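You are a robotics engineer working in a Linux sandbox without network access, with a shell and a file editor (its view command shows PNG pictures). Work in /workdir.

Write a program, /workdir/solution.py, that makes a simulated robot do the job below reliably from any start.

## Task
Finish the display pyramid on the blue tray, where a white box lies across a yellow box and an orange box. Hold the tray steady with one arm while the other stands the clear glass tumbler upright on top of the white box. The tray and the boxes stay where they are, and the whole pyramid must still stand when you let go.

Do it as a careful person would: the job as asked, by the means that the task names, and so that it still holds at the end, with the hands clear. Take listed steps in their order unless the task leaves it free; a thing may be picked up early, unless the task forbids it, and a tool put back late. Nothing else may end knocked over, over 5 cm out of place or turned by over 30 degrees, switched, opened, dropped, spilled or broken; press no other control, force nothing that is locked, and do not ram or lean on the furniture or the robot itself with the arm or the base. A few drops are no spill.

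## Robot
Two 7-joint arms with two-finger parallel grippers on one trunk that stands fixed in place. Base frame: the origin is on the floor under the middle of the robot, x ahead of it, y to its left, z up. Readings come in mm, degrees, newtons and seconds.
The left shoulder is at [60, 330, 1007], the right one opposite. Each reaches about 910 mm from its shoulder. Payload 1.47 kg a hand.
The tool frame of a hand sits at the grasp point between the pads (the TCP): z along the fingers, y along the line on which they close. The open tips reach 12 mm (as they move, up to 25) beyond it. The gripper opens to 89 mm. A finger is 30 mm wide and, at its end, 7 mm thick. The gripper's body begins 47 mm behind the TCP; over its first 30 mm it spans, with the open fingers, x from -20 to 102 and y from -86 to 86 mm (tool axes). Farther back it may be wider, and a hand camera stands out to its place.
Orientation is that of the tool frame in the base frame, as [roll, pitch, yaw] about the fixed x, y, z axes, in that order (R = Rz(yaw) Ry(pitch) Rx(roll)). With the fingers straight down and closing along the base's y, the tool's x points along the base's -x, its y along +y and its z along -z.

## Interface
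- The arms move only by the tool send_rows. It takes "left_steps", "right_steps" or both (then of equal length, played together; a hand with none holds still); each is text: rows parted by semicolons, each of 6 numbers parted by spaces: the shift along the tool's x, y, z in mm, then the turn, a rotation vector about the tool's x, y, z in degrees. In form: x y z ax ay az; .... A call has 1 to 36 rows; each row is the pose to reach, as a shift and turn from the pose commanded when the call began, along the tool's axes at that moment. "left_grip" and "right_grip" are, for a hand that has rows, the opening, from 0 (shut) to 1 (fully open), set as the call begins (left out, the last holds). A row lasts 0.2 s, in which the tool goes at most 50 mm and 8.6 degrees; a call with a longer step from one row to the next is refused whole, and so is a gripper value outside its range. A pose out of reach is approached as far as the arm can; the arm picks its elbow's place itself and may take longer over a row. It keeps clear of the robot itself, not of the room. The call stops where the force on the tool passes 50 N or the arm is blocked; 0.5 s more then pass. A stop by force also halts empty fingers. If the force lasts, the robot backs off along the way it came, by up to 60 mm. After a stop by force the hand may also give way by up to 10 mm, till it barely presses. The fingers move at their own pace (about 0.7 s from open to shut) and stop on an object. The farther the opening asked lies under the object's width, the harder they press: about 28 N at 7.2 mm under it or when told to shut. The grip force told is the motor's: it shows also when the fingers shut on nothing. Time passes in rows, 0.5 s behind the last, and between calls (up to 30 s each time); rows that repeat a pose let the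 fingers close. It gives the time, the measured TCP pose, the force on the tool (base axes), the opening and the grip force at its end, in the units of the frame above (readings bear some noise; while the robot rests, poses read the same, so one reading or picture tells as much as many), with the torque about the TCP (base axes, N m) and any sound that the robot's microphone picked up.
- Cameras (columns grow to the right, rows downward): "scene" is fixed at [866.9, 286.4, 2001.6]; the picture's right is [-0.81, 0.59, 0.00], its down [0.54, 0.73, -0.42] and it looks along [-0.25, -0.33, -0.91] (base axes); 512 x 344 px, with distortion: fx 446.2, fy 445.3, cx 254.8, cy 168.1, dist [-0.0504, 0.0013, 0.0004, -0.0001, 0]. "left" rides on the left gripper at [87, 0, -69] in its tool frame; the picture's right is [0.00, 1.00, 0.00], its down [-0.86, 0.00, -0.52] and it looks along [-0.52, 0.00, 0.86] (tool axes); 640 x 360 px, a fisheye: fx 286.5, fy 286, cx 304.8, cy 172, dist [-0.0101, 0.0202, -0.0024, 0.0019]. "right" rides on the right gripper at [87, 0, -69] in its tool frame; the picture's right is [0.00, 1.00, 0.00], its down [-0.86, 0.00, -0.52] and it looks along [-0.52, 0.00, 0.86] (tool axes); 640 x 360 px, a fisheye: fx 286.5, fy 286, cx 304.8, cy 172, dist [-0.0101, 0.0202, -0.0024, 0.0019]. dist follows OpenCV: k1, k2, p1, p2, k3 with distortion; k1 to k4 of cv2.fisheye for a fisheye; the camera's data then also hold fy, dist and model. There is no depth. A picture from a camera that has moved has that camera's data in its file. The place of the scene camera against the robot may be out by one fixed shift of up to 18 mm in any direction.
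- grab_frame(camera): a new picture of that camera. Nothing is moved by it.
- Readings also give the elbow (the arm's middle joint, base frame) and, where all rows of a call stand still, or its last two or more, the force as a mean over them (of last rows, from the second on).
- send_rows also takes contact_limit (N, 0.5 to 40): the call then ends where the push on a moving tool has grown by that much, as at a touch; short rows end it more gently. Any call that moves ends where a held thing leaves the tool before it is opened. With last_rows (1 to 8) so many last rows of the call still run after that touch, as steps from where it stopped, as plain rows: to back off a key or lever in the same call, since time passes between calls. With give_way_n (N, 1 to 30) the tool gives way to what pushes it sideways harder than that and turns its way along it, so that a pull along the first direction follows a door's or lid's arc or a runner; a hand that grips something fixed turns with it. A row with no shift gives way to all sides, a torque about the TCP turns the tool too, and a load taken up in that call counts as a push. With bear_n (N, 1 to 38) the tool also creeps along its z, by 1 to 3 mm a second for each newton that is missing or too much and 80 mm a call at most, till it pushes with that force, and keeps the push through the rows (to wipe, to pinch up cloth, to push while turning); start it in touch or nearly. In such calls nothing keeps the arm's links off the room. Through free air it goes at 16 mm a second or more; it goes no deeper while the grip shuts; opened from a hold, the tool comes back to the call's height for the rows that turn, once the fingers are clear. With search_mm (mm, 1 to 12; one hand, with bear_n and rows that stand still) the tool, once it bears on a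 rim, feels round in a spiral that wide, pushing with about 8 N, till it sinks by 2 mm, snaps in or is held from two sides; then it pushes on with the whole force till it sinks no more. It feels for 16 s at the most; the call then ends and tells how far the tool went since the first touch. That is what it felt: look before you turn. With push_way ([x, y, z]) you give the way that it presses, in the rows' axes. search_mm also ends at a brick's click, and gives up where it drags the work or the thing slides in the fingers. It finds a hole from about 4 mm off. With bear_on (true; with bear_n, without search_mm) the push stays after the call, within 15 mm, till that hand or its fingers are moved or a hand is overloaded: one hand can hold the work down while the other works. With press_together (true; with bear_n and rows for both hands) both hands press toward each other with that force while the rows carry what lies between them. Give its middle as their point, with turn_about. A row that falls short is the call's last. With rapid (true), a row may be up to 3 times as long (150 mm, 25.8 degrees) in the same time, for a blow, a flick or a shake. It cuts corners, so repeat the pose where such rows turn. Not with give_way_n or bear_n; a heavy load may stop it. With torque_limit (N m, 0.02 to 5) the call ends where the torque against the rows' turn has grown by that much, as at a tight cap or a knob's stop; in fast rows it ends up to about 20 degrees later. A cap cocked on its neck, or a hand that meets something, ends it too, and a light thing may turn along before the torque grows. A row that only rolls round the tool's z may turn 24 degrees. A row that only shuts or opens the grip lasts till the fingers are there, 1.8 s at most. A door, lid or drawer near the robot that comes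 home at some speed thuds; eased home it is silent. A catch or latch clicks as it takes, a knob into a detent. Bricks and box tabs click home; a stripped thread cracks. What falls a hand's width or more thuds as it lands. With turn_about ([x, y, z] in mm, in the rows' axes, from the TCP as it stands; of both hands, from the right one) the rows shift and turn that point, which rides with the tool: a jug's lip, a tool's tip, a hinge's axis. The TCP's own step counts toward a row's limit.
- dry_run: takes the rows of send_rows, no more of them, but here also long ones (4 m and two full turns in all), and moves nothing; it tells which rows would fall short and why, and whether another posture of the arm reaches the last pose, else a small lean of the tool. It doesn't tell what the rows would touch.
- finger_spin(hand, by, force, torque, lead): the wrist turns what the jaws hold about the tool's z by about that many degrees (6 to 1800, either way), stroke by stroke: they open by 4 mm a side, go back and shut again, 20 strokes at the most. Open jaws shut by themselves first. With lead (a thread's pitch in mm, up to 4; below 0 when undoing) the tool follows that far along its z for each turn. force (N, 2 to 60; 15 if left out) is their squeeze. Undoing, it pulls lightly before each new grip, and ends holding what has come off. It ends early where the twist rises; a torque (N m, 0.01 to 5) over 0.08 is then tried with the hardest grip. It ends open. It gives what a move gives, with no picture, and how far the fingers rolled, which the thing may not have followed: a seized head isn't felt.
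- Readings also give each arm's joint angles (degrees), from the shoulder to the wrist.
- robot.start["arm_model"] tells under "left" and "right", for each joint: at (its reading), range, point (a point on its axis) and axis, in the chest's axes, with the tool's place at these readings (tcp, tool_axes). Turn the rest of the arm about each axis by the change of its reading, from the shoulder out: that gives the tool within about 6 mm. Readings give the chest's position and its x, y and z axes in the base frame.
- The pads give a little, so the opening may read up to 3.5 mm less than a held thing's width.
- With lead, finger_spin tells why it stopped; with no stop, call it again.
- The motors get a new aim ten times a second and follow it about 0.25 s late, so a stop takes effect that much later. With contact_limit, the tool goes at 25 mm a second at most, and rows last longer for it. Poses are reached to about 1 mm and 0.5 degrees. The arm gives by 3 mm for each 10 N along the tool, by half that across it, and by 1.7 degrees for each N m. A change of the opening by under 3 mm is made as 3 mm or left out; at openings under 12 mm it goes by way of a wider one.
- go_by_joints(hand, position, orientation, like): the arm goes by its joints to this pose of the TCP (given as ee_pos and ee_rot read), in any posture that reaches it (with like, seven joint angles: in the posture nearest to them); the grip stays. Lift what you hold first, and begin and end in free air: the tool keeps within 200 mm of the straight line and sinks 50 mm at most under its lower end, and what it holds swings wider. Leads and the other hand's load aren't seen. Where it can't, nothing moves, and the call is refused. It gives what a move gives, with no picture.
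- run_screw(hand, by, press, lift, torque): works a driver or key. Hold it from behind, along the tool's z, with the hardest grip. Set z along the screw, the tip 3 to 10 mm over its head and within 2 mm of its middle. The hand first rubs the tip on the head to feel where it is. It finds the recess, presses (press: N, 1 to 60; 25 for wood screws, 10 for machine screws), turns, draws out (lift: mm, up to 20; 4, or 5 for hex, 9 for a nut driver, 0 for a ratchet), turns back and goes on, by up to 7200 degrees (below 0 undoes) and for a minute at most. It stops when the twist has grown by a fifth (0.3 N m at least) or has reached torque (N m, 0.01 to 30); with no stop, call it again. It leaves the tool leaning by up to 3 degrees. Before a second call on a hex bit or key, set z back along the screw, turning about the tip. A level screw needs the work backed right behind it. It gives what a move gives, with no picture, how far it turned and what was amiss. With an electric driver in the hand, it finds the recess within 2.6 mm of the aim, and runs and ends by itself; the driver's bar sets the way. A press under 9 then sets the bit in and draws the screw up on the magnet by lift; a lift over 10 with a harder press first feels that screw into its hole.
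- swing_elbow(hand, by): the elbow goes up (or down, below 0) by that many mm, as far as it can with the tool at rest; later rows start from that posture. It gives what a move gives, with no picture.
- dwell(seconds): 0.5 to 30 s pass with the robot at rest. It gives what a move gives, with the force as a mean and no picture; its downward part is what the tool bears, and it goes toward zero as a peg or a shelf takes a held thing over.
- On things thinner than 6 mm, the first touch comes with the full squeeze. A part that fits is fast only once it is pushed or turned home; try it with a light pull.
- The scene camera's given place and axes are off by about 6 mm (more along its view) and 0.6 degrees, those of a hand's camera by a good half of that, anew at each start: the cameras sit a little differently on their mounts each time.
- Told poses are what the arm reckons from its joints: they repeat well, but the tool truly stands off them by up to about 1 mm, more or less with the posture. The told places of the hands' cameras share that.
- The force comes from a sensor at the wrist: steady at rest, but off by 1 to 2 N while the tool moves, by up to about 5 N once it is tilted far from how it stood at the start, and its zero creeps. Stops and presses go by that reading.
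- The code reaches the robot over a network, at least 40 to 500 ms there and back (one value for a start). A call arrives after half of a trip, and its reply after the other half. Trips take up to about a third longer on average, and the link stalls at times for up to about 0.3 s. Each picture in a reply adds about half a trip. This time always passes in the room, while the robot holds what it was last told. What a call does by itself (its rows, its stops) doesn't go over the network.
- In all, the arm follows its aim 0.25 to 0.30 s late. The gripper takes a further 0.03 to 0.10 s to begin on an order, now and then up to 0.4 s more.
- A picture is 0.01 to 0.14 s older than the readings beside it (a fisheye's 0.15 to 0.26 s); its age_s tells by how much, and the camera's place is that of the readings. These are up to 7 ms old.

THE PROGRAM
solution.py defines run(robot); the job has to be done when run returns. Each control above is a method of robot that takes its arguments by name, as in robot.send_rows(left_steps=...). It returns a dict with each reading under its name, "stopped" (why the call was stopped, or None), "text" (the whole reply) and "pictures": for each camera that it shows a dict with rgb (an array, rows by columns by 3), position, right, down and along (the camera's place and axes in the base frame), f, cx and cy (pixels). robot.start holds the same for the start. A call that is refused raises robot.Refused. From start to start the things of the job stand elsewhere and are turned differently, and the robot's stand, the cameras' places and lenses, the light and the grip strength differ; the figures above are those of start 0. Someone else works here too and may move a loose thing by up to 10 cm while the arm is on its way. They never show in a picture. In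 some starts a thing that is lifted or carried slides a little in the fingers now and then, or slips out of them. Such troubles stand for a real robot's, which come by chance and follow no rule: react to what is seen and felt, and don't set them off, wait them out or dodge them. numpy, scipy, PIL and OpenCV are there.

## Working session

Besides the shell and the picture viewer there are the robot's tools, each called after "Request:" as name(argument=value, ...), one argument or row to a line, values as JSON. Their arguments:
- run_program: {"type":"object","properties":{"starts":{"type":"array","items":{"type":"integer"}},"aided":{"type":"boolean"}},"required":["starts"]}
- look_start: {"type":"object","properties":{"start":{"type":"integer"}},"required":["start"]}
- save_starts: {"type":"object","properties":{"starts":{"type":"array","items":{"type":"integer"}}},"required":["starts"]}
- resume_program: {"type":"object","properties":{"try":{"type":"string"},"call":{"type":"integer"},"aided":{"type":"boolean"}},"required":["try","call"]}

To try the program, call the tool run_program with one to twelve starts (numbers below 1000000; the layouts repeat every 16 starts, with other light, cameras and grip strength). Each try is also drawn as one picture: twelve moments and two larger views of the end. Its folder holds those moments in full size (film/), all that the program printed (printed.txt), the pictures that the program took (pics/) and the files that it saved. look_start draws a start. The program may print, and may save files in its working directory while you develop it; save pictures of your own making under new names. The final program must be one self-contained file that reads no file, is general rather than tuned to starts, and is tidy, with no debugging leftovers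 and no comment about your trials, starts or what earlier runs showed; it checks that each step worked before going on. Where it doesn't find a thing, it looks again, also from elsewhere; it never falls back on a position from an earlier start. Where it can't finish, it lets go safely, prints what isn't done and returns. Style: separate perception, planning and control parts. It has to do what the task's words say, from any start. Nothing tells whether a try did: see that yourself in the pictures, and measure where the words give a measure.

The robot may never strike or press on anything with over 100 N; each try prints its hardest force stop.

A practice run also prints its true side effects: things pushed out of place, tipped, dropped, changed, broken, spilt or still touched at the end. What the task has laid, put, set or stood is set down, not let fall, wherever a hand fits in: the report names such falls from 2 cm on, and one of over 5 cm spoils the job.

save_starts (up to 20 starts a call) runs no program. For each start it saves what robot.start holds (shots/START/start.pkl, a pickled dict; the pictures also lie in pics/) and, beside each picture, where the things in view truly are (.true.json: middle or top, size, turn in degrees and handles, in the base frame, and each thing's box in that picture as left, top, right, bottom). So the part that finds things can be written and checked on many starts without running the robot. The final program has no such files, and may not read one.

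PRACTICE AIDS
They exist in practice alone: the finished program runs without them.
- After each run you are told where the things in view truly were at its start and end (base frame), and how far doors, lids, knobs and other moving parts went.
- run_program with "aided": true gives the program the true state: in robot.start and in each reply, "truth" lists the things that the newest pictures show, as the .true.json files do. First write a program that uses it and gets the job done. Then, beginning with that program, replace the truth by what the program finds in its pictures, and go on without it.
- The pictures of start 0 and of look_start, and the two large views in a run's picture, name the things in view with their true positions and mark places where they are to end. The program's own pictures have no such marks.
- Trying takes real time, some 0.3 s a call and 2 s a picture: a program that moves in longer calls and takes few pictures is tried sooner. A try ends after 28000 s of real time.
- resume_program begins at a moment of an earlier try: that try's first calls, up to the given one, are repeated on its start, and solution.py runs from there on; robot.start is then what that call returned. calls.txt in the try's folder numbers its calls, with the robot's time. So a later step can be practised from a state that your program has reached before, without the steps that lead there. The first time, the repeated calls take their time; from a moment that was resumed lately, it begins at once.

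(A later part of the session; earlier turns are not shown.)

Request:
run_program(
  starts=[52000,52001,52002,52003,52004,52005,52006,52007,52008,52009,52010,52011],
)

```text
start 52000: the program ran to its end; ended at 76 s after 50 calls; force stops 0; side effects: none; picture: runs/018_start52000/film.png
truly, at the start (base frame, mm): stock tray middle [750.0, -200.0, 737.0], turned -90.0 degrees; tumbler middle [614.0, 130.0, 766.0], turned 81.0 degrees; valve box middle [750.0, -220.0, 741.0], turned 0.0 degrees; paper bag middle [660.0, 400.0, 796.0]; box of 30 mm screws middle [690.0, -130.0, 745.0], turned -90.0 degrees; kitchen scale tare button middle [824.0, 285.0, 739.0], slid to -0.0 (shut 0.0, open 2.0); valve box lid middle [750.0, -223.0, 758.0], turned to -0.0 degrees (shut 0.0, open 170.0)
truly, at the end (base frame, mm): stock tray middle [750.0, -201.0, 737.0], turned -90.0 degrees; tumbler middle [749.0, -219.0, 805.0], turned 50.0 degrees; valve box middle [750.0, -221.0, 741.0], turned 0.0 degrees; valve box lid middle [750.0, -224.0, 758.0], turned to -0.0 degrees (shut 0.0, open 170.0); box of 30 mm screws middle [690.0, -130.0, 745.0], turned -90.0 degrees; box of 40 mm screws middle [810.0, -131.0, 745.0], turned -90.0 degrees; paper bag middle [660.0, 400.0, 796.0]; lid middle [650.0, -650.0, 930.0], turned -90.0 degrees
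truly, parts that move: kitchen scale tare button slides from 0 (shut) to 2 (open) mm: -0 at the start, -0 to -0 on the way, -0 at the end; valve box lid turns from 0 (shut) to 170 (open) degrees: -0 at the start, -0 to -0 on the way, -0 at the end
Done: the glass stands upright on the white box, and both hands are clear.

start 52001: the program ran to its end; ended at 71 s after 49 calls; force stops 0; side effects: none; picture: runs/018_start52001/film.png
truly, at the start (base frame, mm): stock tray middle [750.0, -150.0, 737.0], turned -90.0 degrees; tumbler middle [612.0, 134.0, 766.0], turned 129.0 degrees; valve box middle [750.0, -170.0, 741.0], turned 0.0 degrees; paper bag middle [660.0, 450.0, 796.0]; kitchen scale tare button middle [824.0, 335.0, 739.0], slid to -0.0 (shut 0.0, open 2.0); kitchen scale middle [910.0, 390.0, 729.0], turned -90.0 degrees; box of 30 mm screws middle [690.0, -80.0, 745.0], turned -90.0 degrees; box of 40 mm screws middle [810.0, -80.0, 745.0], turned -90.0 degrees; valve box lid middle [750.0, -173.0, 758.0], turned to -0.0 degrees (shut 0.0, open 170.0)
truly, at the end (base frame, mm): stock tray middle [750.0, -150.0, 737.0], turned -90.0 degrees; tumbler middle [747.0, -171.0, 805.0], turned 111.0 degrees; valve box middle [750.0, -170.0, 741.0], turned 0.0 degrees; valve box lid middle [750.0, -173.0, 758.0], turned to -0.0 degrees (shut 0.0, open 170.0); box of 30 mm screws middle [690.0, -80.0, 745.0], turned -90.0 degrees; box of 40 mm screws middle [810.0, -80.0, 745.0], turned -90.0 degrees; paper bag middle [660.0, 450.0, 796.0]; lid middle [650.0, -600.0, 930.0], turned -90.0 degrees
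truly, parts that move: kitchen scale tare button slides from 0 (shut) to 2 (open) mm: -0 at the start, -0 to -0 on the way, -0 at the end; valve box lid turns from 0 (shut) to 170 (open) degrees: -0 at the start, -0 to -0 on the way, -0 at the end
Done: the glass stands upright on the white box, and both hands are clear.

start 52002: the program ran to its end; ended at 1171 s after 486 calls; force stops 0; side effects: tumbler tipped; valve box was pushed out of place; picture: runs/018_start52002/film.png
truly, at the start (base frame, mm): stock tray middle [750.0, -150.0, 737.0], turned -90.0 degrees; tumbler middle [696.0, 193.0, 766.0], turned -64.0 degrees; valve box middle [750.0, -170.0, 741.0], turned 0.0 degrees; lid middle [650.0, -600.0, 930.0], turned -90.0 degrees; water bottle middle [650.0, -600.0, 826.0], turned -90.0 degrees; box of 30 mm screws middle [690.0, -80.0, 745.0], turned -90.0 degrees; paper bag middle [660.0, 450.0, 796.0]; kitchen scale tare button middle [824.0, 335.0, 739.0], slid to -0.0 (shut 0.0, open 2.0)
truly, at the end (base frame, mm): stock tray middle [750.0, -150.0, 737.0], turned -90.0 degrees; tumbler middle [689.0, -17.0, 780.0], turned -73.0 degrees; valve box middle [762.0, -241.0, 741.0], turned 27.0 degrees; box of 30 mm screws middle [689.0, -121.0, 745.0], turned -86.0 degrees; valve box lid middle [763.0, -244.0, 758.0], turned to -0.0 degrees (shut 0.0, open 170.0); box of 40 mm screws middle [810.0, -80.0, 745.0], turned -90.0 degrees; paper bag middle [660.0, 450.0, 796.0]; lid middle [650.0, -600.0, 930.0], turned -90.0 degrees
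truly, parts that move: kitchen scale tare button slides from 0 (shut) to 2 (open) mm: -0 at the start, -0 to -0 on the way, -0 at the end; valve box lid turns from 0 (shut) to 170 (open) degrees: -0 at the start, -0 to -0 on the way, -0 at the end
Starting over: the glass has slid 10 mm down in the fingers
Starting over: stopped in row 7 (right hand): the held thing left the tool; the commanded pose is now the measured one
Starting over: the glass was not found
Starting over: the glass was not found
Starting over: the glass was not found
Starting over: the glass was not found
Starting over: the glass was not found
Starting over: the glass was not found
Starting over: the glass was not found
Starting over: the glass was not found
Starting over: the glass was not found
Starting over: the glass was not found
Not done: the glass is not known to stand on the white box (no success in 12 attempts).

start 52003: the program ran to its end; ended at 84 s after 49 calls; force stops 0; side effects: none; picture: runs/018_start52003/film.png
truly, at the start (base frame, mm): stock tray middle [750.0, -150.0, 737.0], turned -90.0 degrees; tumbler middle [624.0, 133.0, 766.0], turned 157.0 degrees; valve box middle [750.0, -170.0, 741.0], turned 0.0 degrees; box of 30 mm screws middle [690.0, -80.0, 745.0], turned -90.0 degrees; valve box lid middle [750.0, -173.0, 758.0], turned to -0.0 degrees (shut 0.0, open 170.0); lid middle [650.0, -600.0, 930.0], turned -90.0 degrees
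truly, at the end (base frame, mm): stock tray middle [750.0, -149.0, 737.0], turned -90.0 degrees; tumbler middle [750.0, -169.0, 805.0], turned 137.0 degrees; valve box middle [750.0, -169.0, 741.0], turned 0.0 degrees; valve box lid middle [750.0, -172.0, 758.0], turned to -0.0 degrees (shut 0.0, open 170.0); box of 30 mm screws middle [690.0, -79.0, 745.0], turned -90.0 degrees; box of 40 mm screws middle [810.0, -79.0, 745.0], turned -90.0 degrees; paper bag middle [660.0, 450.0, 796.0]; lid middle [650.0, -600.0, 930.0], turned -90.0 degrees
truly, parts that move: valve box lid turns from 0 (shut) to 170 (open) degrees: -0 at the start, -0 to -0 on the way, -0 at the end; kitchen scale tare button slides from 0 (shut) to 2 (open) mm: -0 at the start, -0 to -0 on the way, -0 at the end
Done: the glass stands upright on the white box, and both hands are clear.

start 52004: the program ran to its end; ended at 124 s after 66 calls; force stops 0; side effects: none; picture: runs/018_start52004/film.png
truly, at the start (base frame, mm): stock tray middle [750.0, -150.0, 737.0], turned -90.0 degrees; tumbler middle [641.0, 100.0, 766.0], turned 102.0 degrees; valve box middle [750.0, -170.0, 741.0], turned 0.0 degrees; paper bag middle [660.0, 450.0, 796.0]; kitchen scale tare button middle [824.0, 335.0, 739.0], slid to -0.0 (shut 0.0, open 2.0); box of 30 mm screws middle [690.0, -80.0, 745.0], turned -90.0 degrees; box of 40 mm screws middle [810.0, -80.0, 745.0], turned -90.0 degrees
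truly, at the end (base frame, mm): stock tray middle [750.0, -150.0, 737.0], turned -90.0 degrees; tumbler middle [749.0, -170.0, 805.0], turned 77.0 degrees; valve box middle [750.0, -170.0, 741.0], turned 0.0 degrees; valve box lid middle [750.0, -173.0, 758.0], turned to -0.0 degrees (shut 0.0, open 170.0); box of 30 mm screws middle [690.0, -80.0, 745.0], turned -90.0 degrees; box of 40 mm screws middle [810.0, -80.0, 745.0], turned -90.0 degrees; paper bag middle [660.0, 450.0, 796.0]; lid middle [650.0, -600.0, 930.0], turned -90.0 degrees
truly, parts that move: kitchen scale tare button slides from 0 (shut) to 2 (open) mm: -0 at the start, -0 to -0 on the way, -0 at the end; valve box lid turns from 0 (shut) to 170 (open) degrees: -0 at the start, -0 to -0 on the way, -0 at the end
Starting over: the glass has slid 19 mm down in the fingers
Done: the glass stands upright on the white box, and both hands are clear.

start 52005: the program ran to its end; ended at 89 s after 53 calls; force stops 0; side effects: none; picture: runs/018_start52005/film.png
truly, at the start (base frame, mm): stock tray middle [750.0, -200.0, 737.0], turned -90.0 degrees; tumbler middle [589.0, 159.0, 766.0], turned -28.0 degrees; valve box middle [750.0, -220.0, 741.0], turned 0.0 degrees; paper bag middle [660.0, 400.0, 796.0]; valve box lid middle [750.0, -223.0, 758.0], turned to -0.0 degrees (shut 0.0, open 170.0); lid middle [650.0, -650.0, 930.0], turned -90.0 degrees; box of 30 mm screws middle [690.0, -130.0, 745.0], turned -90.0 degrees; water bottle middle [650.0, -650.0, 826.0], turned -90.0 degrees; kitchen scale tare button middle [824.0, 285.0, 739.0], slid to -0.0 (shut 0.0, open 2.0)
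truly, at the end (base frame, mm): stock tray middle [750.0, -200.0, 737.0], turned -90.0 degrees; tumbler middle [751.0, -218.0, 805.0], turned -66.0 degrees; valve box middle [750.0, -220.0, 741.0], turned 0.0 degrees; valve box lid middle [750.0, -223.0, 758.0], turned to -0.0 degrees (shut 0.0, open 170.0); box of 30 mm screws middle [690.0, -130.0, 745.0], turned -90.0 degrees; box of 40 mm screws middle [810.0, -130.0, 745.0], turned -90.0 degrees; paper bag middle [660.0, 400.0, 796.0]; lid middle [650.0, -650.0, 930.0], turned -90.0 degrees
truly, parts that move: valve box lid turns from 0 (shut) to 170 (open) degrees: -0 at the start, -0 to -0 on the way, -0 at the end; kitchen scale tare button slides from 0 (shut) to 2 (open) mm: -0 at the start, -0 to -0 on the way, -0 at the end
Done: the glass stands upright on the white box, and both hands are clear.

start 52006: the program ran to its end; ended at 72 s after 49 calls; force stops 0; side effects: none; picture: runs/018_start52006/film.png
truly, at the start (base frame, mm): stock tray middle [700.0, -150.0, 737.0], turned -90.0 degrees; tumbler middle [616.0, 142.0, 766.0], turned 47.0 degrees; valve box middle [700.0, -170.0, 741.0], turned 0.0 degrees; box of 30 mm screws middle [640.0, -80.0, 745.0], turned -90.0 degrees; valve box lid middle [700.0, -173.0, 758.0], turned to -0.0 degrees (shut 0.0, open 170.0); lid middle [600.0, -600.0, 930.0], turned -90.0 degrees; paper bag middle [610.0, 450.0, 796.0]
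truly, at the end (base frame, mm): stock tray middle [700.0, -150.0, 737.0], turned -90.0 degrees; tumbler middle [700.0, -170.0, 805.0], turned 21.0 degrees; valve box middle [700.0, -170.0, 741.0], turned 0.0 degrees; valve box lid middle [700.0, -173.0, 758.0], turned to -0.0 degrees (shut 0.0, open 170.0); box of 30 mm screws middle [640.0, -80.0, 745.0], turned -90.0 degrees; paper bag middle [610.0, 450.0, 796.0]; box of 40 mm screws middle [760.0, -80.0, 745.0], turned -90.0 degrees; lid middle [600.0, -600.0, 930.0], turned -90.0 degrees
truly, parts that move: valve box lid turns from 0 (shut) to 170 (open) degrees: -0 at the start, -0 to -0 on the way, -0 at the end; kitchen scale tare button slides from 0 (shut) to 2 (open) mm: -0 at the start, -0 to -0 on the way, -0 at the end; angle valve handle turns from 0 (shut) to 90 (open) degrees: 0 at the start, 0 to 0 on the way, 0 at the end; angle valve handle turns from 0 (shut) to 90 (open) degrees: 0 at the start, 0 to 0 on the way, 0 at the end
Done: the glass stands upright on the white box, and both hands are clear.

start 52007: the program ran to its end; ended at 98 s after 70 calls; force stops 0; side effects: none; picture: runs/018_start52007/film.png
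truly, at the start (base frame, mm): stock tray middle [700.0, -150.0, 737.0], turned -90.0 degrees; tumbler middle [579.0, 156.0, 766.0], turned 175.0 degrees; valve box middle [700.0, -170.0, 741.0], turned 0.0 degrees; valve box lid middle [700.0, -173.0, 758.0], turned to -0.0 degrees (shut 0.0, open 170.0); lid middle [600.0, -600.0, 930.0], turned -90.0 degrees; box of 30 mm screws middle [640.0, -80.0, 745.0], turned -90.0 degrees; water bottle middle [600.0, -600.0, 826.0], turned -90.0 degrees; box of 40 mm screws middle [760.0, -80.0, 745.0], turned -90.0 degrees
truly, at the end (base frame, mm): stock tray middle [700.0, -150.0, 737.0], turned -90.0 degrees; tumbler middle [701.0, -170.0, 805.0], turned 143.0 degrees; valve box middle [700.0, -170.0, 741.0], turned 0.0 degrees; valve box lid middle [700.0, -173.0, 758.0], turned to -0.0 degrees (shut 0.0, open 170.0); box of 30 mm screws middle [640.0, -80.0, 745.0], turned -90.0 degrees; paper bag middle [610.0, 450.0, 796.0]; box of 40 mm screws middle [760.0, -80.0, 745.0], turned -90.0 degrees; lid middle [600.0, -600.0, 930.0], turned -90.0 degrees
truly, parts that move: valve box lid turns from 0 (shut) to 170 (open) degrees: -0 at the start, -0 to -0 on the way, -0 at the end; kitchen scale tare button slides from 0 (shut) to 2 (open) mm: -0 at the start, -0 to -0 on the way, -0 at the end; angle valve handle turns from 0 (shut) to 90 (open) degrees: 0 at the start, 0 to 0 on the way, 0 at the end; angle valve handle turns from 0 (shut) to 90 (open) degrees: 0 at the start, 0 to 0 on the way, 0 at the end
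Starting over: the glass has slid 25 mm down in the fingers
Done: the glass stands upright on the white box, and both hands are clear.

start 52008: the program ran to its end; ended at 77 s after 50 calls; force stops 0; side effects: none; picture: runs/018_start52008/film.png
truly, at the start (base frame, mm): stock tray middle [800.0, -150.0, 737.0], turned -90.0 degrees; tumbler middle [657.0, 164.0, 766.0], turned -92.0 degrees; valve box middle [800.0, -170.0, 741.0], turned 0.0 degrees; box of 30 mm screws middle [740.0, -80.0, 745.0], turned -90.0 degrees; valve box lid middle [800.0, -173.0, 758.0], turned to -0.0 degrees (shut 0.0, open 170.0); lid middle [700.0, -600.0, 930.0], turned -90.0 degrees; box of 40 mm screws middle [860.0, -80.0, 745.0], turned -90.0 degrees
truly, at the end (base frame, mm): stock tray middle [800.0, -151.0, 737.0], turned -90.0 degrees; tumbler middle [800.0, -169.0, 805.0], turned -119.0 degrees; valve box middle [800.0, -170.0, 741.0], turned 0.0 degrees; valve box lid middle [800.0, -173.0, 758.0], turned to -0.0 degrees (shut 0.0, open 170.0); box of 30 mm screws middle [740.0, -80.0, 745.0], turned -90.0 degrees; box of 40 mm screws middle [860.0, -80.0, 745.0], turned -90.0 degrees; lid middle [700.0, -600.0, 930.0], turned -90.0 degrees; paper bag middle [710.0, 450.0, 796.0]
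truly, parts that move: valve box lid turns from 0 (shut) to 170 (open) degrees: -0 at the start, -0 to -0 on the way, -0 at the end; kitchen scale tare button slides from 0 (shut) to 2 (open) mm: -0 at the start, -0 to -0 on the way, -0 at the end
Done: the glass stands upright on the white box, and both hands are clear.

start 52009: the program ran to its end; ended at 76 s after 49 calls; force stops 0; side effects: none; picture: runs/018_start52009/film.png
truly, at the start (base frame, mm): stock tray middle [750.0, -150.0, 737.0], turned -90.0 degrees; tumbler middle [676.0, 198.0, 766.0], turned -145.0 degrees; valve box middle [750.0, -170.0, 741.0], turned 0.0 degrees; box of 30 mm screws middle [690.0, -80.0, 745.0], turned -90.0 degrees; paper bag middle [660.0, 450.0, 796.0]; valve box lid middle [750.0, -173.0, 758.0], turned to -0.0 degrees (shut 0.0, open 170.0)
truly, at the end (base frame, mm): stock tray middle [750.0, -150.0, 737.0], turned -90.0 degrees; tumbler middle [751.0, -168.0, 805.0], turned -168.0 degrees; valve box middle [750.0, -170.0, 741.0], turned 0.0 degrees; valve box lid middle [750.0, -173.0, 758.0], turned to -0.0 degrees (shut 0.0, open 170.0); box of 30 mm screws middle [690.0, -80.0, 745.0], turned -90.0 degrees; box of 40 mm screws middle [810.0, -80.0, 745.0], turned -90.0 degrees; paper bag middle [660.0, 450.0, 796.0]; lid middle [650.0, -600.0, 930.0], turned -90.0 degrees
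truly, parts that move: valve box lid turns from 0 (shut) to 170 (open) degrees: -0 at the start, -0 to -0 on the way, -0 at the end; kitchen scale tare button slides from 0 (shut) to 2 (open) mm: -0 at the start, -0 to -0 on the way, -0 at the end
Done: the glass stands upright on the white box, and both hands are clear.

start 52010: the program ran to its end; ended at 108 s after 72 calls; force stops 0; side effects: none; picture: runs/018_start52010/film.png
truly, at the start (base frame, mm): stock tray middle [700.0, -150.0, 737.0], turned -90.0 degrees; tumbler middle [563.0, 297.0, 766.0], turned 81.0 degrees; valve box middle [700.0, -170.0, 741.0], turned 0.0 degrees; paper bag middle [610.0, 450.0, 796.0]; box of 30 mm screws middle [640.0, -80.0, 745.0], turned -90.0 degrees; kitchen scale tare button middle [774.0, 335.0, 739.0], slid to -0.0 (shut 0.0, open 2.0); valve box lid middle [700.0, -173.0, 758.0], turned to -0.0 degrees (shut 0.0, open 170.0); lid middle [600.0, -600.0, 930.0], turned -90.0 degrees; box of 40 mm screws middle [760.0, -80.0, 745.0], turned -90.0 degrees
truly, at the end (base frame, mm): stock tray middle [700.0, -150.0, 737.0], turned -90.0 degrees; tumbler middle [701.0, -177.0, 805.0], turned 39.0 degrees; valve box middle [701.0, -178.0, 741.0], turned 3.0 degrees; valve box lid middle [701.0, -181.0, 758.0], turned to -0.0 degrees (shut 0.0, open 170.0); box of 30 mm screws middle [640.0, -83.0, 745.0], turned -90.0 degrees; paper bag middle [610.0, 450.0, 796.0]; box of 40 mm screws middle [761.0, -80.0, 745.0], turned -89.0 degrees; lid middle [600.0, -600.0, 930.0], turned -90.0 degrees
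truly, parts that move: kitchen scale tare button slides from 0 (shut) to 2 (open) mm: -0 at the start, -0 to -0 on the way, -0 at the end; valve box lid turns from 0 (shut) to 170 (open) degrees: -0 at the start, -0 to -0 on the way, -0 at the end; angle valve handle turns from 0 (shut) to 90 (open) degrees: 0 at the start, 0 to 0 on the way, 0 at the end; angle valve handle turns from 0 (shut) to 90 (open) degrees: 0 at the start, 0 to 0 on the way, 0 at the end
Starting over: the glass has slid 23 mm down in the fingers
Done: the glass stands upright on the white box, and both hands are clear.

start 52011: the program ran to its end; ended at 882 s after 372 calls; force stops 0; side effects: tumbler tipped; picture: runs/018_start52011/film.png
truly, at the start (base frame, mm): stock tray middle [750.0, -150.0, 737.0], turned -90.0 degrees; tumbler middle [654.0, 103.0, 766.0], turned 142.0 degrees; valve box middle [750.0, -170.0, 741.0], turned 0.0 degrees; box of 30 mm screws middle [690.0, -80.0, 745.0], turned -90.0 degrees; valve box lid middle [750.0, -173.0, 758.0], turned to -0.0 degrees (shut 0.0, open 170.0); lid middle [650.0, -600.0, 930.0], turned -90.0 degrees
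truly, at the end (base frame, mm): stock tray middle [750.0, -150.0, 737.0], turned -90.0 degrees; tumbler middle [797.0, 277.0, 757.0], turned 129.0 degrees; valve box middle [750.0, -170.0, 741.0], turned 0.0 degrees; valve box lid middle [750.0, -173.0, 758.0], turned to -0.0 degrees (shut 0.0, open 170.0); box of 30 mm screws middle [690.0, -80.0, 745.0], turned -90.0 degrees; box of 40 mm screws middle [810.0, -80.0, 745.0], turned -90.0 degrees; paper bag middle [660.0, 450.0, 796.0]
truly, parts that move: valve box lid turns from 0 (shut) to 170 (open) degrees: -0 at the start, -0 to -0 on the way, -0 at the end; kitchen scale tare button slides from 0 (shut) to 2 (open) mm: -0 at the start, -0 to -0 on the way, -0 at the end
Starting over: stopped in row 6 (right hand): the held thing left the tool; the commanded pose is now the measured one
The glass has fallen over and is stood up again.
Starting over: the fallen glass lies where the hand cannot take it
The glass has fallen over and is stood up again.
Starting over: the fallen glass lies where the hand cannot take it
The glass has fallen over and is stood up again.
Starting over: the fallen glass lies where the hand cannot take it
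The glass has fallen over and is stood up again.
Starting over: the fallen glass lies where the hand cannot take it
The glass has fallen over and is stood up again.
Starting over: the fallen glass lies where the hand cannot take it
The glass has fallen over and is stood up again.
Starting over: the fallen glass lies where the hand cannot take it
The glass has fallen over and is stood up again.
Starting over: the fallen glass lies where the hand cannot take it
The glass has fallen over and is stood up again.
Starting over: the fallen glass lies where the hand cannot take it
The glass has fallen over and is stood up again.
Starting over: the fallen glass lies where the hand cannot take it
The glass has fallen over and is stood up again.
Starting over: the fallen glass lies where the hand cannot take it
The glass has fallen over and is stood up again.
Starting over: the fallen glass lies where the hand cannot take it
Not done: the glass is not known to stand on the white box (no success in 12 attempts).
```

Request:
run_program(
  starts=[52012,52013,52014,52015,731204,88417,405930,260871,917355,143068,599742,374189],
)

```text
start 52012: the program ran to its end; ended at 91 s after 55 calls; force stops 0; side effects: none; picture: runs/019_start52012/film.png
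truly, at the start (base frame, mm): stock tray middle [750.0, -100.0, 737.0], turned -90.0 degrees; tumbler middle [570.0, 345.0, 766.0], turned -108.0 degrees; valve box middle [750.0, -120.0, 741.0], turned 0.0 degrees; paper bag middle [660.0, 500.0, 796.0]; box of 30 mm screws middle [690.0, -30.0, 745.0], turned -90.0 degrees; valve box lid middle [750.0, -123.0, 758.0], turned to -0.0 degrees (shut 0.0, open 170.0)
truly, at the end (base frame, mm): stock tray middle [750.0, -100.0, 737.0], turned -90.0 degrees; tumbler middle [750.0, -121.0, 805.0], turned -141.0 degrees; valve box middle [750.0, -120.0, 741.0], turned 0.0 degrees; valve box lid middle [750.0, -123.0, 758.0], turned to -0.0 degrees (shut 0.0, open 170.0); box of 30 mm screws middle [690.0, -30.0, 745.0], turned -90.0 degrees; box of 40 mm screws middle [810.0, -30.0, 745.0], turned -90.0 degrees; paper bag middle [660.0, 500.0, 796.0]; lid middle [650.0, -550.0, 930.0], turned -90.0 degrees
truly, parts that move: valve box lid turns from 0 (shut) to 170 (open) degrees: -0 at the start, -0 to -0 on the way, -0 at the end; kitchen scale tare button slides from 0 (shut) to 2 (open) mm: -0 at the start, -0 to -0 on the way, -0 at the end
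Done: the glass stands upright on the white box, and both hands are clear.

start 52013: the program ran to its end; ended at 95 s after 53 calls; force stops 0; side effects: none; picture: runs/019_start52013/film.png
truly, at the start (base frame, mm): stock tray middle [750.0, -150.0, 737.0], turned -90.0 degrees; tumbler middle [619.0, 146.0, 766.0], turned 85.0 degrees; valve box middle [750.0, -170.0, 741.0], turned 0.0 degrees; valve box lid middle [750.0, -173.0, 758.0], turned to -0.0 degrees (shut 0.0, open 170.0); box of 30 mm screws middle [690.0, -80.0, 745.0], turned -90.0 degrees; lid middle [650.0, -600.0, 930.0], turned -90.0 degrees; water bottle middle [650.0, -600.0, 826.0], turned -90.0 degrees; box of 40 mm screws middle [810.0, -80.0, 745.0], turned -90.0 degrees; paper bag middle [660.0, 450.0, 796.0]
truly, at the end (base frame, mm): stock tray middle [750.0, -150.0, 737.0], turned -90.0 degrees; tumbler middle [752.0, -169.0, 805.0], turned 64.0 degrees; valve box middle [750.0, -170.0, 741.0], turned 0.0 degrees; valve box lid middle [750.0, -173.0, 758.0], turned to -0.0 degrees (shut 0.0, open 170.0); box of 30 mm screws middle [690.0, -80.0, 745.0], turned -90.0 degrees; box of 40 mm screws middle [810.0, -80.0, 745.0], turned -90.0 degrees; paper bag middle [660.0, 450.0, 796.0]; lid middle [650.0, -600.0, 930.0], turned -90.0 degrees
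truly, parts that move: valve box lid turns from 0 (shut) to 170 (open) degrees: -0 at the start, -0 to -0 on the way, -0 at the end; kitchen scale tare button slides from 0 (shut) to 2 (open) mm: -0 at the start, -0 to -0 on the way, -0 at the end
Done: the glass stands upright on the white box, and both hands are clear.

start 52014: the program ran to its end; ended at 74 s after 49 calls; force stops 0; side effects: none; picture: runs/019_start52014/film.png
truly, at the start (base frame, mm): stock tray middle [700.0, -100.0, 737.0], turned -90.0 degrees; tumbler middle [636.0, 234.0, 766.0], turned 21.0 degrees; valve box middle [700.0, -120.0, 741.0], turned 0.0 degrees; paper bag middle [610.0, 500.0, 796.0]; box of 30 mm screws middle [640.0, -30.0, 745.0], turned -90.0 degrees; lid middle [600.0, -550.0, 930.0], turned -90.0 degrees; valve box lid middle [700.0, -123.0, 758.0], turned to -0.0 degrees (shut 0.0, open 170.0); kitchen scale tare button middle [774.0, 385.0, 739.0], slid to -0.0 (shut 0.0, open 2.0)
truly, at the end (base frame, mm): stock tray middle [700.0, -100.0, 737.0], turned -90.0 degrees; tumbler middle [700.0, -123.0, 805.0], turned -7.0 degrees; valve box middle [700.0, -120.0, 741.0], turned 0.0 degrees; valve box lid middle [700.0, -123.0, 758.0], turned to -0.0 degrees (shut 0.0, open 170.0); box of 30 mm screws middle [640.0, -30.0, 745.0], turned -90.0 degrees; box of 40 mm screws middle [760.0, -30.0, 745.0], turned -90.0 degrees; paper bag middle [610.0, 500.0, 796.0]; lid middle [600.0, -550.0, 930.0], turned -90.0 degrees
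truly, parts that move: valve box lid turns from 0 (shut) to 170 (open) degrees: -0 at the start, -0 to -0 on the way, -0 at the end; kitchen scale tare button slides from 0 (shut) to 2 (open) mm: -0 at the start, -0 to -0 on the way, -0 at the end; angle valve handle turns from 0 (shut) to 90 (open) degrees: 0 at the start, 0 to 0 on the way, 0 at the end; angle valve handle turns from 0 (shut) to 90 (open) degrees: 0 at the start, 0 to 0 on the way, 0 at the end
Done: the glass stands upright on the white box, and both hands are clear.

start 52015: the program ran to its end; ended at 83 s after 53 calls; force stops 0; side effects: none; picture: runs/019_start52015/film.png
truly, at the start (base frame, mm): stock tray middle [800.0, -150.0, 737.0], turned -90.0 degrees; tumbler middle [634.0, 263.0, 766.0], turned 20.0 degrees; valve box middle [800.0, -170.0, 741.0], turned 0.0 degrees; lid middle [700.0, -600.0, 930.0], turned -90.0 degrees; valve box lid middle [800.0, -173.0, 758.0], turned to -0.0 degrees (shut 0.0, open 170.0); box of 30 mm screws middle [740.0, -80.0, 745.0], turned -90.0 degrees; water bottle middle [700.0, -600.0, 826.0], turned -90.0 degrees
truly, at the end (base frame, mm): stock tray middle [800.0, -150.0, 737.0], turned -90.0 degrees; tumbler middle [800.0, -171.0, 805.0], turned -13.0 degrees; valve box middle [800.0, -170.0, 741.0], turned 0.0 degrees; valve box lid middle [800.0, -173.0, 758.0], turned to -0.0 degrees (shut 0.0, open 170.0); box of 30 mm screws middle [740.0, -80.0, 745.0], turned -90.0 degrees; box of 40 mm screws middle [860.0, -80.0, 745.0], turned -90.0 degrees; lid middle [700.0, -600.0, 930.0], turned -90.0 degrees; paper bag middle [710.0, 450.0, 796.0]
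truly, parts that move: valve box lid turns from 0 (shut) to 170 (open) degrees: -0 at the start, -0 to -0 on the way, -0 at the end; kitchen scale tare button slides from 0 (shut) to 2 (open) mm: -0 at the start, -0 to -0 on the way, -0 at the end
Done: the glass stands upright on the white box, and both hands are clear.

start 731204: the program ran to its end; ended at 90 s after 62 calls; force stops 0; side effects: none; picture: runs/019_start731204/film.png
truly, at the start (base frame, mm): stock tray middle [750.0, -150.0, 737.0], turned -90.0 degrees; tumbler middle [641.0, 100.0, 766.0], turned 102.0 degrees; valve box middle [750.0, -170.0, 741.0], turned 0.0 degrees; box of 30 mm screws middle [690.0, -80.0, 745.0], turned -90.0 degrees; valve box lid middle [750.0, -173.0, 758.0], turned to -0.0 degrees (shut 0.0, open 170.0); paper bag middle [660.0, 450.0, 796.0]
truly, at the end (base frame, mm): stock tray middle [750.0, -150.0, 737.0], turned -90.0 degrees; tumbler middle [750.0, -168.0, 805.0], turned 76.0 degrees; valve box middle [750.0, -170.0, 741.0], turned 0.0 degrees; valve box lid middle [750.0, -173.0, 758.0], turned to -0.0 degrees (shut 0.0, open 170.0); box of 30 mm screws middle [690.0, -80.0, 745.0], turned -90.0 degrees; box of 40 mm screws middle [810.0, -80.0, 745.0], turned -90.0 degrees; paper bag middle [660.0, 450.0, 796.0]; lid middle [650.0, -600.0, 930.0], turned -90.0 degrees
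truly, parts that move: valve box lid turns from 0 (shut) to 170 (open) degrees: -0 at the start, -0 to -0 on the way, -0 at the end; kitchen scale tare button slides from 0 (shut) to 2 (open) mm: -0 at the start, -0 to -0 on the way, -0 at the end
Done: the glass stands upright on the white box, and both hands are clear.

start 88417: the program ran to its end; ended at 87 s after 49 calls; force stops 0; side effects: none; picture: runs/019_start88417/film.png
truly, at the start (base frame, mm): stock tray middle [750.0, -150.0, 737.0], turned -90.0 degrees; tumbler middle [612.0, 134.0, 766.0], turned 129.0 degrees; valve box middle [750.0, -170.0, 741.0], turned 0.0 degrees; valve box lid middle [750.0, -173.0, 758.0], turned to -0.0 degrees (shut 0.0, open 170.0); box of 30 mm screws middle [690.0, -80.0, 745.0], turned -90.0 degrees; lid middle [650.0, -600.0, 930.0], turned -90.0 degrees; box of 40 mm screws middle [810.0, -80.0, 745.0], turned -90.0 degrees; water bottle middle [650.0, -600.0, 826.0], turned -90.0 degrees
truly, at the end (base frame, mm): stock tray middle [750.0, -150.0, 737.0], turned -90.0 degrees; tumbler middle [752.0, -169.0, 805.0], turned 110.0 degrees; valve box middle [750.0, -170.0, 741.0], turned 0.0 degrees; valve box lid middle [750.0, -173.0, 758.0], turned to -0.0 degrees (shut 0.0, open 170.0); box of 30 mm screws middle [690.0, -80.0, 745.0], turned -90.0 degrees; box of 40 mm screws middle [810.0, -80.0, 745.0], turned -90.0 degrees; paper bag middle [660.0, 450.0, 796.0]; lid middle [650.0, -600.0, 930.0], turned -90.0 degrees
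truly, parts that move: valve box lid turns from 0 (shut) to 170 (open) degrees: -0 at the start, -0 to -0 on the way, -0 at the end; kitchen scale tare button slides from 0 (shut) to 2 (open) mm: -0 at the start, -0 to -0 on the way, -0 at the end
Done: the glass stands upright on the white box, and both hands are clear.

start 405930: the program ran to its end; ended at 78 s after 53 calls; force stops 0; side effects: none; picture: runs/019_start405930/film.png
truly, at the start (base frame, mm): stock tray middle [700.0, -150.0, 737.0], turned -90.0 degrees; tumbler middle [563.0, 297.0, 766.0], turned 81.0 degrees; valve box middle [700.0, -170.0, 741.0], turned 0.0 degrees; valve box lid middle [700.0, -173.0, 758.0], turned to -0.0 degrees (shut 0.0, open 170.0); lid middle [600.0, -600.0, 930.0], turned -90.0 degrees; paper bag middle [610.0, 450.0, 796.0]; box of 30 mm screws middle [640.0, -80.0, 745.0], turned -90.0 degrees; water bottle middle [600.0, -600.0, 826.0], turned -90.0 degrees; box of 40 mm screws middle [760.0, -80.0, 745.0], turned -90.0 degrees; kitchen scale tare button middle [774.0, 335.0, 739.0], slid to -0.0 (shut 0.0, open 2.0)
truly, at the end (base frame, mm): stock tray middle [700.0, -150.0, 737.0], turned -90.0 degrees; tumbler middle [700.0, -170.0, 805.0], turned 41.0 degrees; valve box middle [700.0, -170.0, 741.0], turned 0.0 degrees; valve box lid middle [700.0, -173.0, 758.0], turned to -0.0 degrees (shut 0.0, open 170.0); box of 30 mm screws middle [640.0, -80.0, 745.0], turned -90.0 degrees; paper bag middle [610.0, 450.0, 796.0]; box of 40 mm screws middle [760.0, -80.0, 745.0], turned -90.0 degrees; lid middle [600.0, -600.0, 930.0], turned -90.0 degrees
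truly, parts that move: valve box lid turns from 0 (shut) to 170 (open) degrees: -0 at the start, -0 to -0 on the way, -0 at the end; kitchen scale tare button slides from 0 (shut) to 2 (open) mm: -0 at the start, -0 to -0 on the way, -0 at the end; angle valve handle turns from 0 (shut) to 90 (open) degrees: 0 at the start, 0 to 0 on the way, 0 at the end; angle valve handle turns from 0 (shut) to 90 (open) degrees: 0 at the start, 0 to 0 on the way, 0 at the end
Done: the glass stands upright on the white box, and both hands are clear.

start 260871: the program ran to its end; ended at 85 s after 52 calls; force stops 0; side effects: none; picture: runs/019_start260871/film.png
truly, at the start (base frame, mm): stock tray middle [700.0, -150.0, 737.0], turned -90.0 degrees; tumbler middle [579.0, 156.0, 766.0], turned 175.0 degrees; valve box middle [700.0, -170.0, 741.0], turned 0.0 degrees; lid middle [600.0, -600.0, 930.0], turned -90.0 degrees; valve box lid middle [700.0, -173.0, 758.0], turned to -0.0 degrees (shut 0.0, open 170.0); water bottle middle [600.0, -600.0, 826.0], turned -90.0 degrees; box of 30 mm screws middle [640.0, -80.0, 745.0], turned -90.0 degrees; paper bag middle [610.0, 450.0, 796.0]
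truly, at the end (base frame, mm): stock tray middle [700.0, -150.0, 737.0], turned -90.0 degrees; tumbler middle [703.0, -170.0, 805.0], turned 143.0 degrees; valve box middle [700.0, -170.0, 741.0], turned 0.0 degrees; valve box lid middle [700.0, -173.0, 758.0], turned to -0.0 degrees (shut 0.0, open 170.0); box of 30 mm screws middle [640.0, -80.0, 745.0], turned -90.0 degrees; paper bag middle [610.0, 450.0, 796.0]; box of 40 mm screws middle [760.0, -80.0, 745.0], turned -90.0 degrees; lid middle [600.0, -600.0, 930.0], turned -90.0 degrees
truly, parts that move: valve box lid turns from 0 (shut) to 170 (open) degrees: -0 at the start, -0 to -0 on the way, -0 at the end; kitchen scale tare button slides from 0 (shut) to 2 (open) mm: -0 at the start, -0 to -0 on the way, -0 at the end; angle valve handle turns from 0 (shut) to 90 (open) degrees: 0 at the start, 0 to 0 on the way, 0 at the end; angle valve handle turns from 0 (shut) to 90 (open) degrees: 0 at the start, 0 to 0 on the way, 0 at the end
Done: the glass stands upright on the white box, and both hands are clear.

start 917355: the program ran to its end; ended at 72 s after 50 calls; force stops 0; side effects: none; picture: runs/019_start917355/film.png
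truly, at the start (base frame, mm): stock tray middle [750.0, -150.0, 737.0], turned -90.0 degrees; tumbler middle [654.0, 103.0, 766.0], turned 142.0 degrees; valve box middle [750.0, -170.0, 741.0], turned 0.0 degrees; box of 30 mm screws middle [690.0, -80.0, 745.0], turned -90.0 degrees; valve box lid middle [750.0, -173.0, 758.0], turned to -0.0 degrees (shut 0.0, open 170.0); paper bag middle [660.0, 450.0, 796.0]
truly, at the end (base frame, mm): stock tray middle [750.0, -151.0, 737.0], turned -90.0 degrees; tumbler middle [752.0, -169.0, 805.0], turned 119.0 degrees; valve box middle [750.0, -170.0, 741.0], turned 0.0 degrees; valve box lid middle [750.0, -173.0, 758.0], turned to -0.0 degrees (shut 0.0, open 170.0); box of 30 mm screws middle [690.0, -80.0, 745.0], turned -90.0 degrees; box of 40 mm screws middle [810.0, -80.0, 745.0], turned -90.0 degrees; paper bag middle [660.0, 450.0, 796.0]; lid middle [650.0, -600.0, 930.0], turned -90.0 degrees
truly, parts that move: valve box lid turns from 0 (shut) to 170 (open) degrees: -0 at the start, -0 to -0 on the way, -0 at the end; kitchen scale tare button slides from 0 (shut) to 2 (open) mm: -0 at the start, -0 to -0 on the way, -0 at the end
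Done: the glass stands upright on the white box, and both hands are clear.

start 143068: the program ran to its end; ended at 115 s after 69 calls; force stops 0; side effects: none; picture: runs/019_start143068/film.png
truly, at the start (base frame, mm): stock tray middle [750.0, -100.0, 737.0], turned -90.0 degrees; tumbler middle [570.0, 345.0, 766.0], turned -108.0 degrees; valve box middle [750.0, -120.0, 741.0], turned 0.0 degrees; paper bag middle [660.0, 500.0, 796.0]; box of 30 mm screws middle [690.0, -30.0, 745.0], turned -90.0 degrees; kitchen scale tare button middle [824.0, 385.0, 739.0], slid to -0.0 (shut 0.0, open 2.0); valve box lid middle [750.0, -123.0, 758.0], turned to -0.0 degrees (shut 0.0, open 170.0)
truly, at the end (base frame, mm): stock tray middle [750.0, -100.0, 737.0], turned -90.0 degrees; tumbler middle [749.0, -119.0, 805.0], turned -144.0 degrees; valve box middle [750.0, -120.0, 741.0], turned 0.0 degrees; valve box lid middle [750.0, -123.0, 758.0], turned to -0.0 degrees (shut 0.0, open 170.0); box of 30 mm screws middle [690.0, -30.0, 745.0], turned -90.0 degrees; box of 40 mm screws middle [810.0, -30.0, 745.0], turned -90.0 degrees; paper bag middle [660.0, 500.0, 796.0]; lid middle [650.0, -550.0, 930.0], turned -90.0 degrees
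truly, parts that move: kitchen scale tare button slides from 0 (shut) to 2 (open) mm: -0 at the start, -0 to -0 on the way, -0 at the end; valve box lid turns from 0 (shut) to 170 (open) degrees: -0 at the start, -0 to -0 on the way, -0 at the end
Starting over: the glass has slid 23 mm down in the fingers
Done: the glass stands upright on the white box, and both hands are clear.

start 599742: the program ran to its end; ended at 84 s after 49 calls; force stops 0; side effects: none; picture: runs/019_start599742/film.png
truly, at the start (base frame, mm): stock tray middle [700.0, -100.0, 737.0], turned -90.0 degrees; tumbler middle [636.0, 234.0, 766.0], turned 21.0 degrees; valve box middle [700.0, -120.0, 741.0], turned 0.0 degrees; box of 30 mm screws middle [640.0, -30.0, 745.0], turned -90.0 degrees; valve box lid middle [700.0, -123.0, 758.0], turned to -0.0 degrees (shut 0.0, open 170.0); lid middle [600.0, -550.0, 930.0], turned -90.0 degrees; box of 40 mm screws middle [760.0, -30.0, 745.0], turned -90.0 degrees; paper bag middle [610.0, 500.0, 796.0]
truly, at the end (base frame, mm): stock tray middle [700.0, -101.0, 737.0], turned -90.0 degrees; tumbler middle [699.0, -120.0, 805.0], turned -5.0 degrees; valve box middle [700.0, -120.0, 741.0], turned 0.0 degrees; valve box lid middle [700.0, -123.0, 758.0], turned to -0.0 degrees (shut 0.0, open 170.0); box of 30 mm screws middle [640.0, -30.0, 745.0], turned -90.0 degrees; box of 40 mm screws middle [760.0, -30.0, 745.0], turned -90.0 degrees; paper bag middle [610.0, 500.0, 796.0]; lid middle [600.0, -550.0, 930.0], turned -90.0 degrees
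truly, parts that move: valve box lid turns from 0 (shut) to 170 (open) degrees: -0 at the start, -0 to -0 on the way, -0 at the end; kitchen scale tare button slides from 0 (shut) to 2 (open) mm: -0 at the start, -0 to -0 on the way, -0 at the end; angle valve handle turns from 0 (shut) to 90 (open) degrees: 0 at the start, 0 to 0 on the way, 0 at the end; angle valve handle turns from 0 (shut) to 90 (open) degrees: 0 at the start, 0 to 0 on the way, 0 at the end
Done: the glass stands upright on the white box, and both hands are clear.

start 374189: the program ran to its end; ended at 87 s after 51 calls; force stops 0; side effects: none; picture: runs/019_start374189/film.png
truly, at the start (base frame, mm): stock tray middle [750.0, -150.0, 737.0], turned -90.0 degrees; tumbler middle [619.0, 146.0, 766.0], turned 85.0 degrees; valve box middle [750.0, -170.0, 741.0], turned 0.0 degrees; valve box lid middle [750.0, -173.0, 758.0], turned to -0.0 degrees (shut 0.0, open 170.0); box of 30 mm screws middle [690.0, -80.0, 745.0], turned -90.0 degrees; lid middle [650.0, -600.0, 930.0], turned -90.0 degrees; box of 40 mm screws middle [810.0, -80.0, 745.0], turned -90.0 degrees; water bottle middle [650.0, -600.0, 826.0], turned -90.0 degrees; paper bag middle [660.0, 450.0, 796.0]
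truly, at the end (base frame, mm): stock tray middle [750.0, -150.0, 737.0], turned -90.0 degrees; tumbler middle [749.0, -169.0, 805.0], turned 57.0 degrees; valve box middle [750.0, -171.0, 741.0], turned 0.0 degrees; valve box lid middle [750.0, -174.0, 758.0], turned to -0.0 degrees (shut 0.0, open 170.0); box of 30 mm screws middle [690.0, -80.0, 745.0], turned -90.0 degrees; box of 40 mm screws middle [810.0, -81.0, 745.0], turned -90.0 degrees; paper bag middle [660.0, 450.0, 796.0]; lid middle [650.0, -600.0, 930.0], turned -90.0 degrees
truly, parts that move: valve box lid turns from 0 (shut) to 170 (open) degrees: -0 at the start, -0 to -0 on the way, -0 at the end; kitchen scale tare button slides from 0 (shut) to 2 (open) mm: -0 at the start, -0 to -0 on the way, -0 at the end
Done: the glass stands upright on the white box, and both hands are clear.
```

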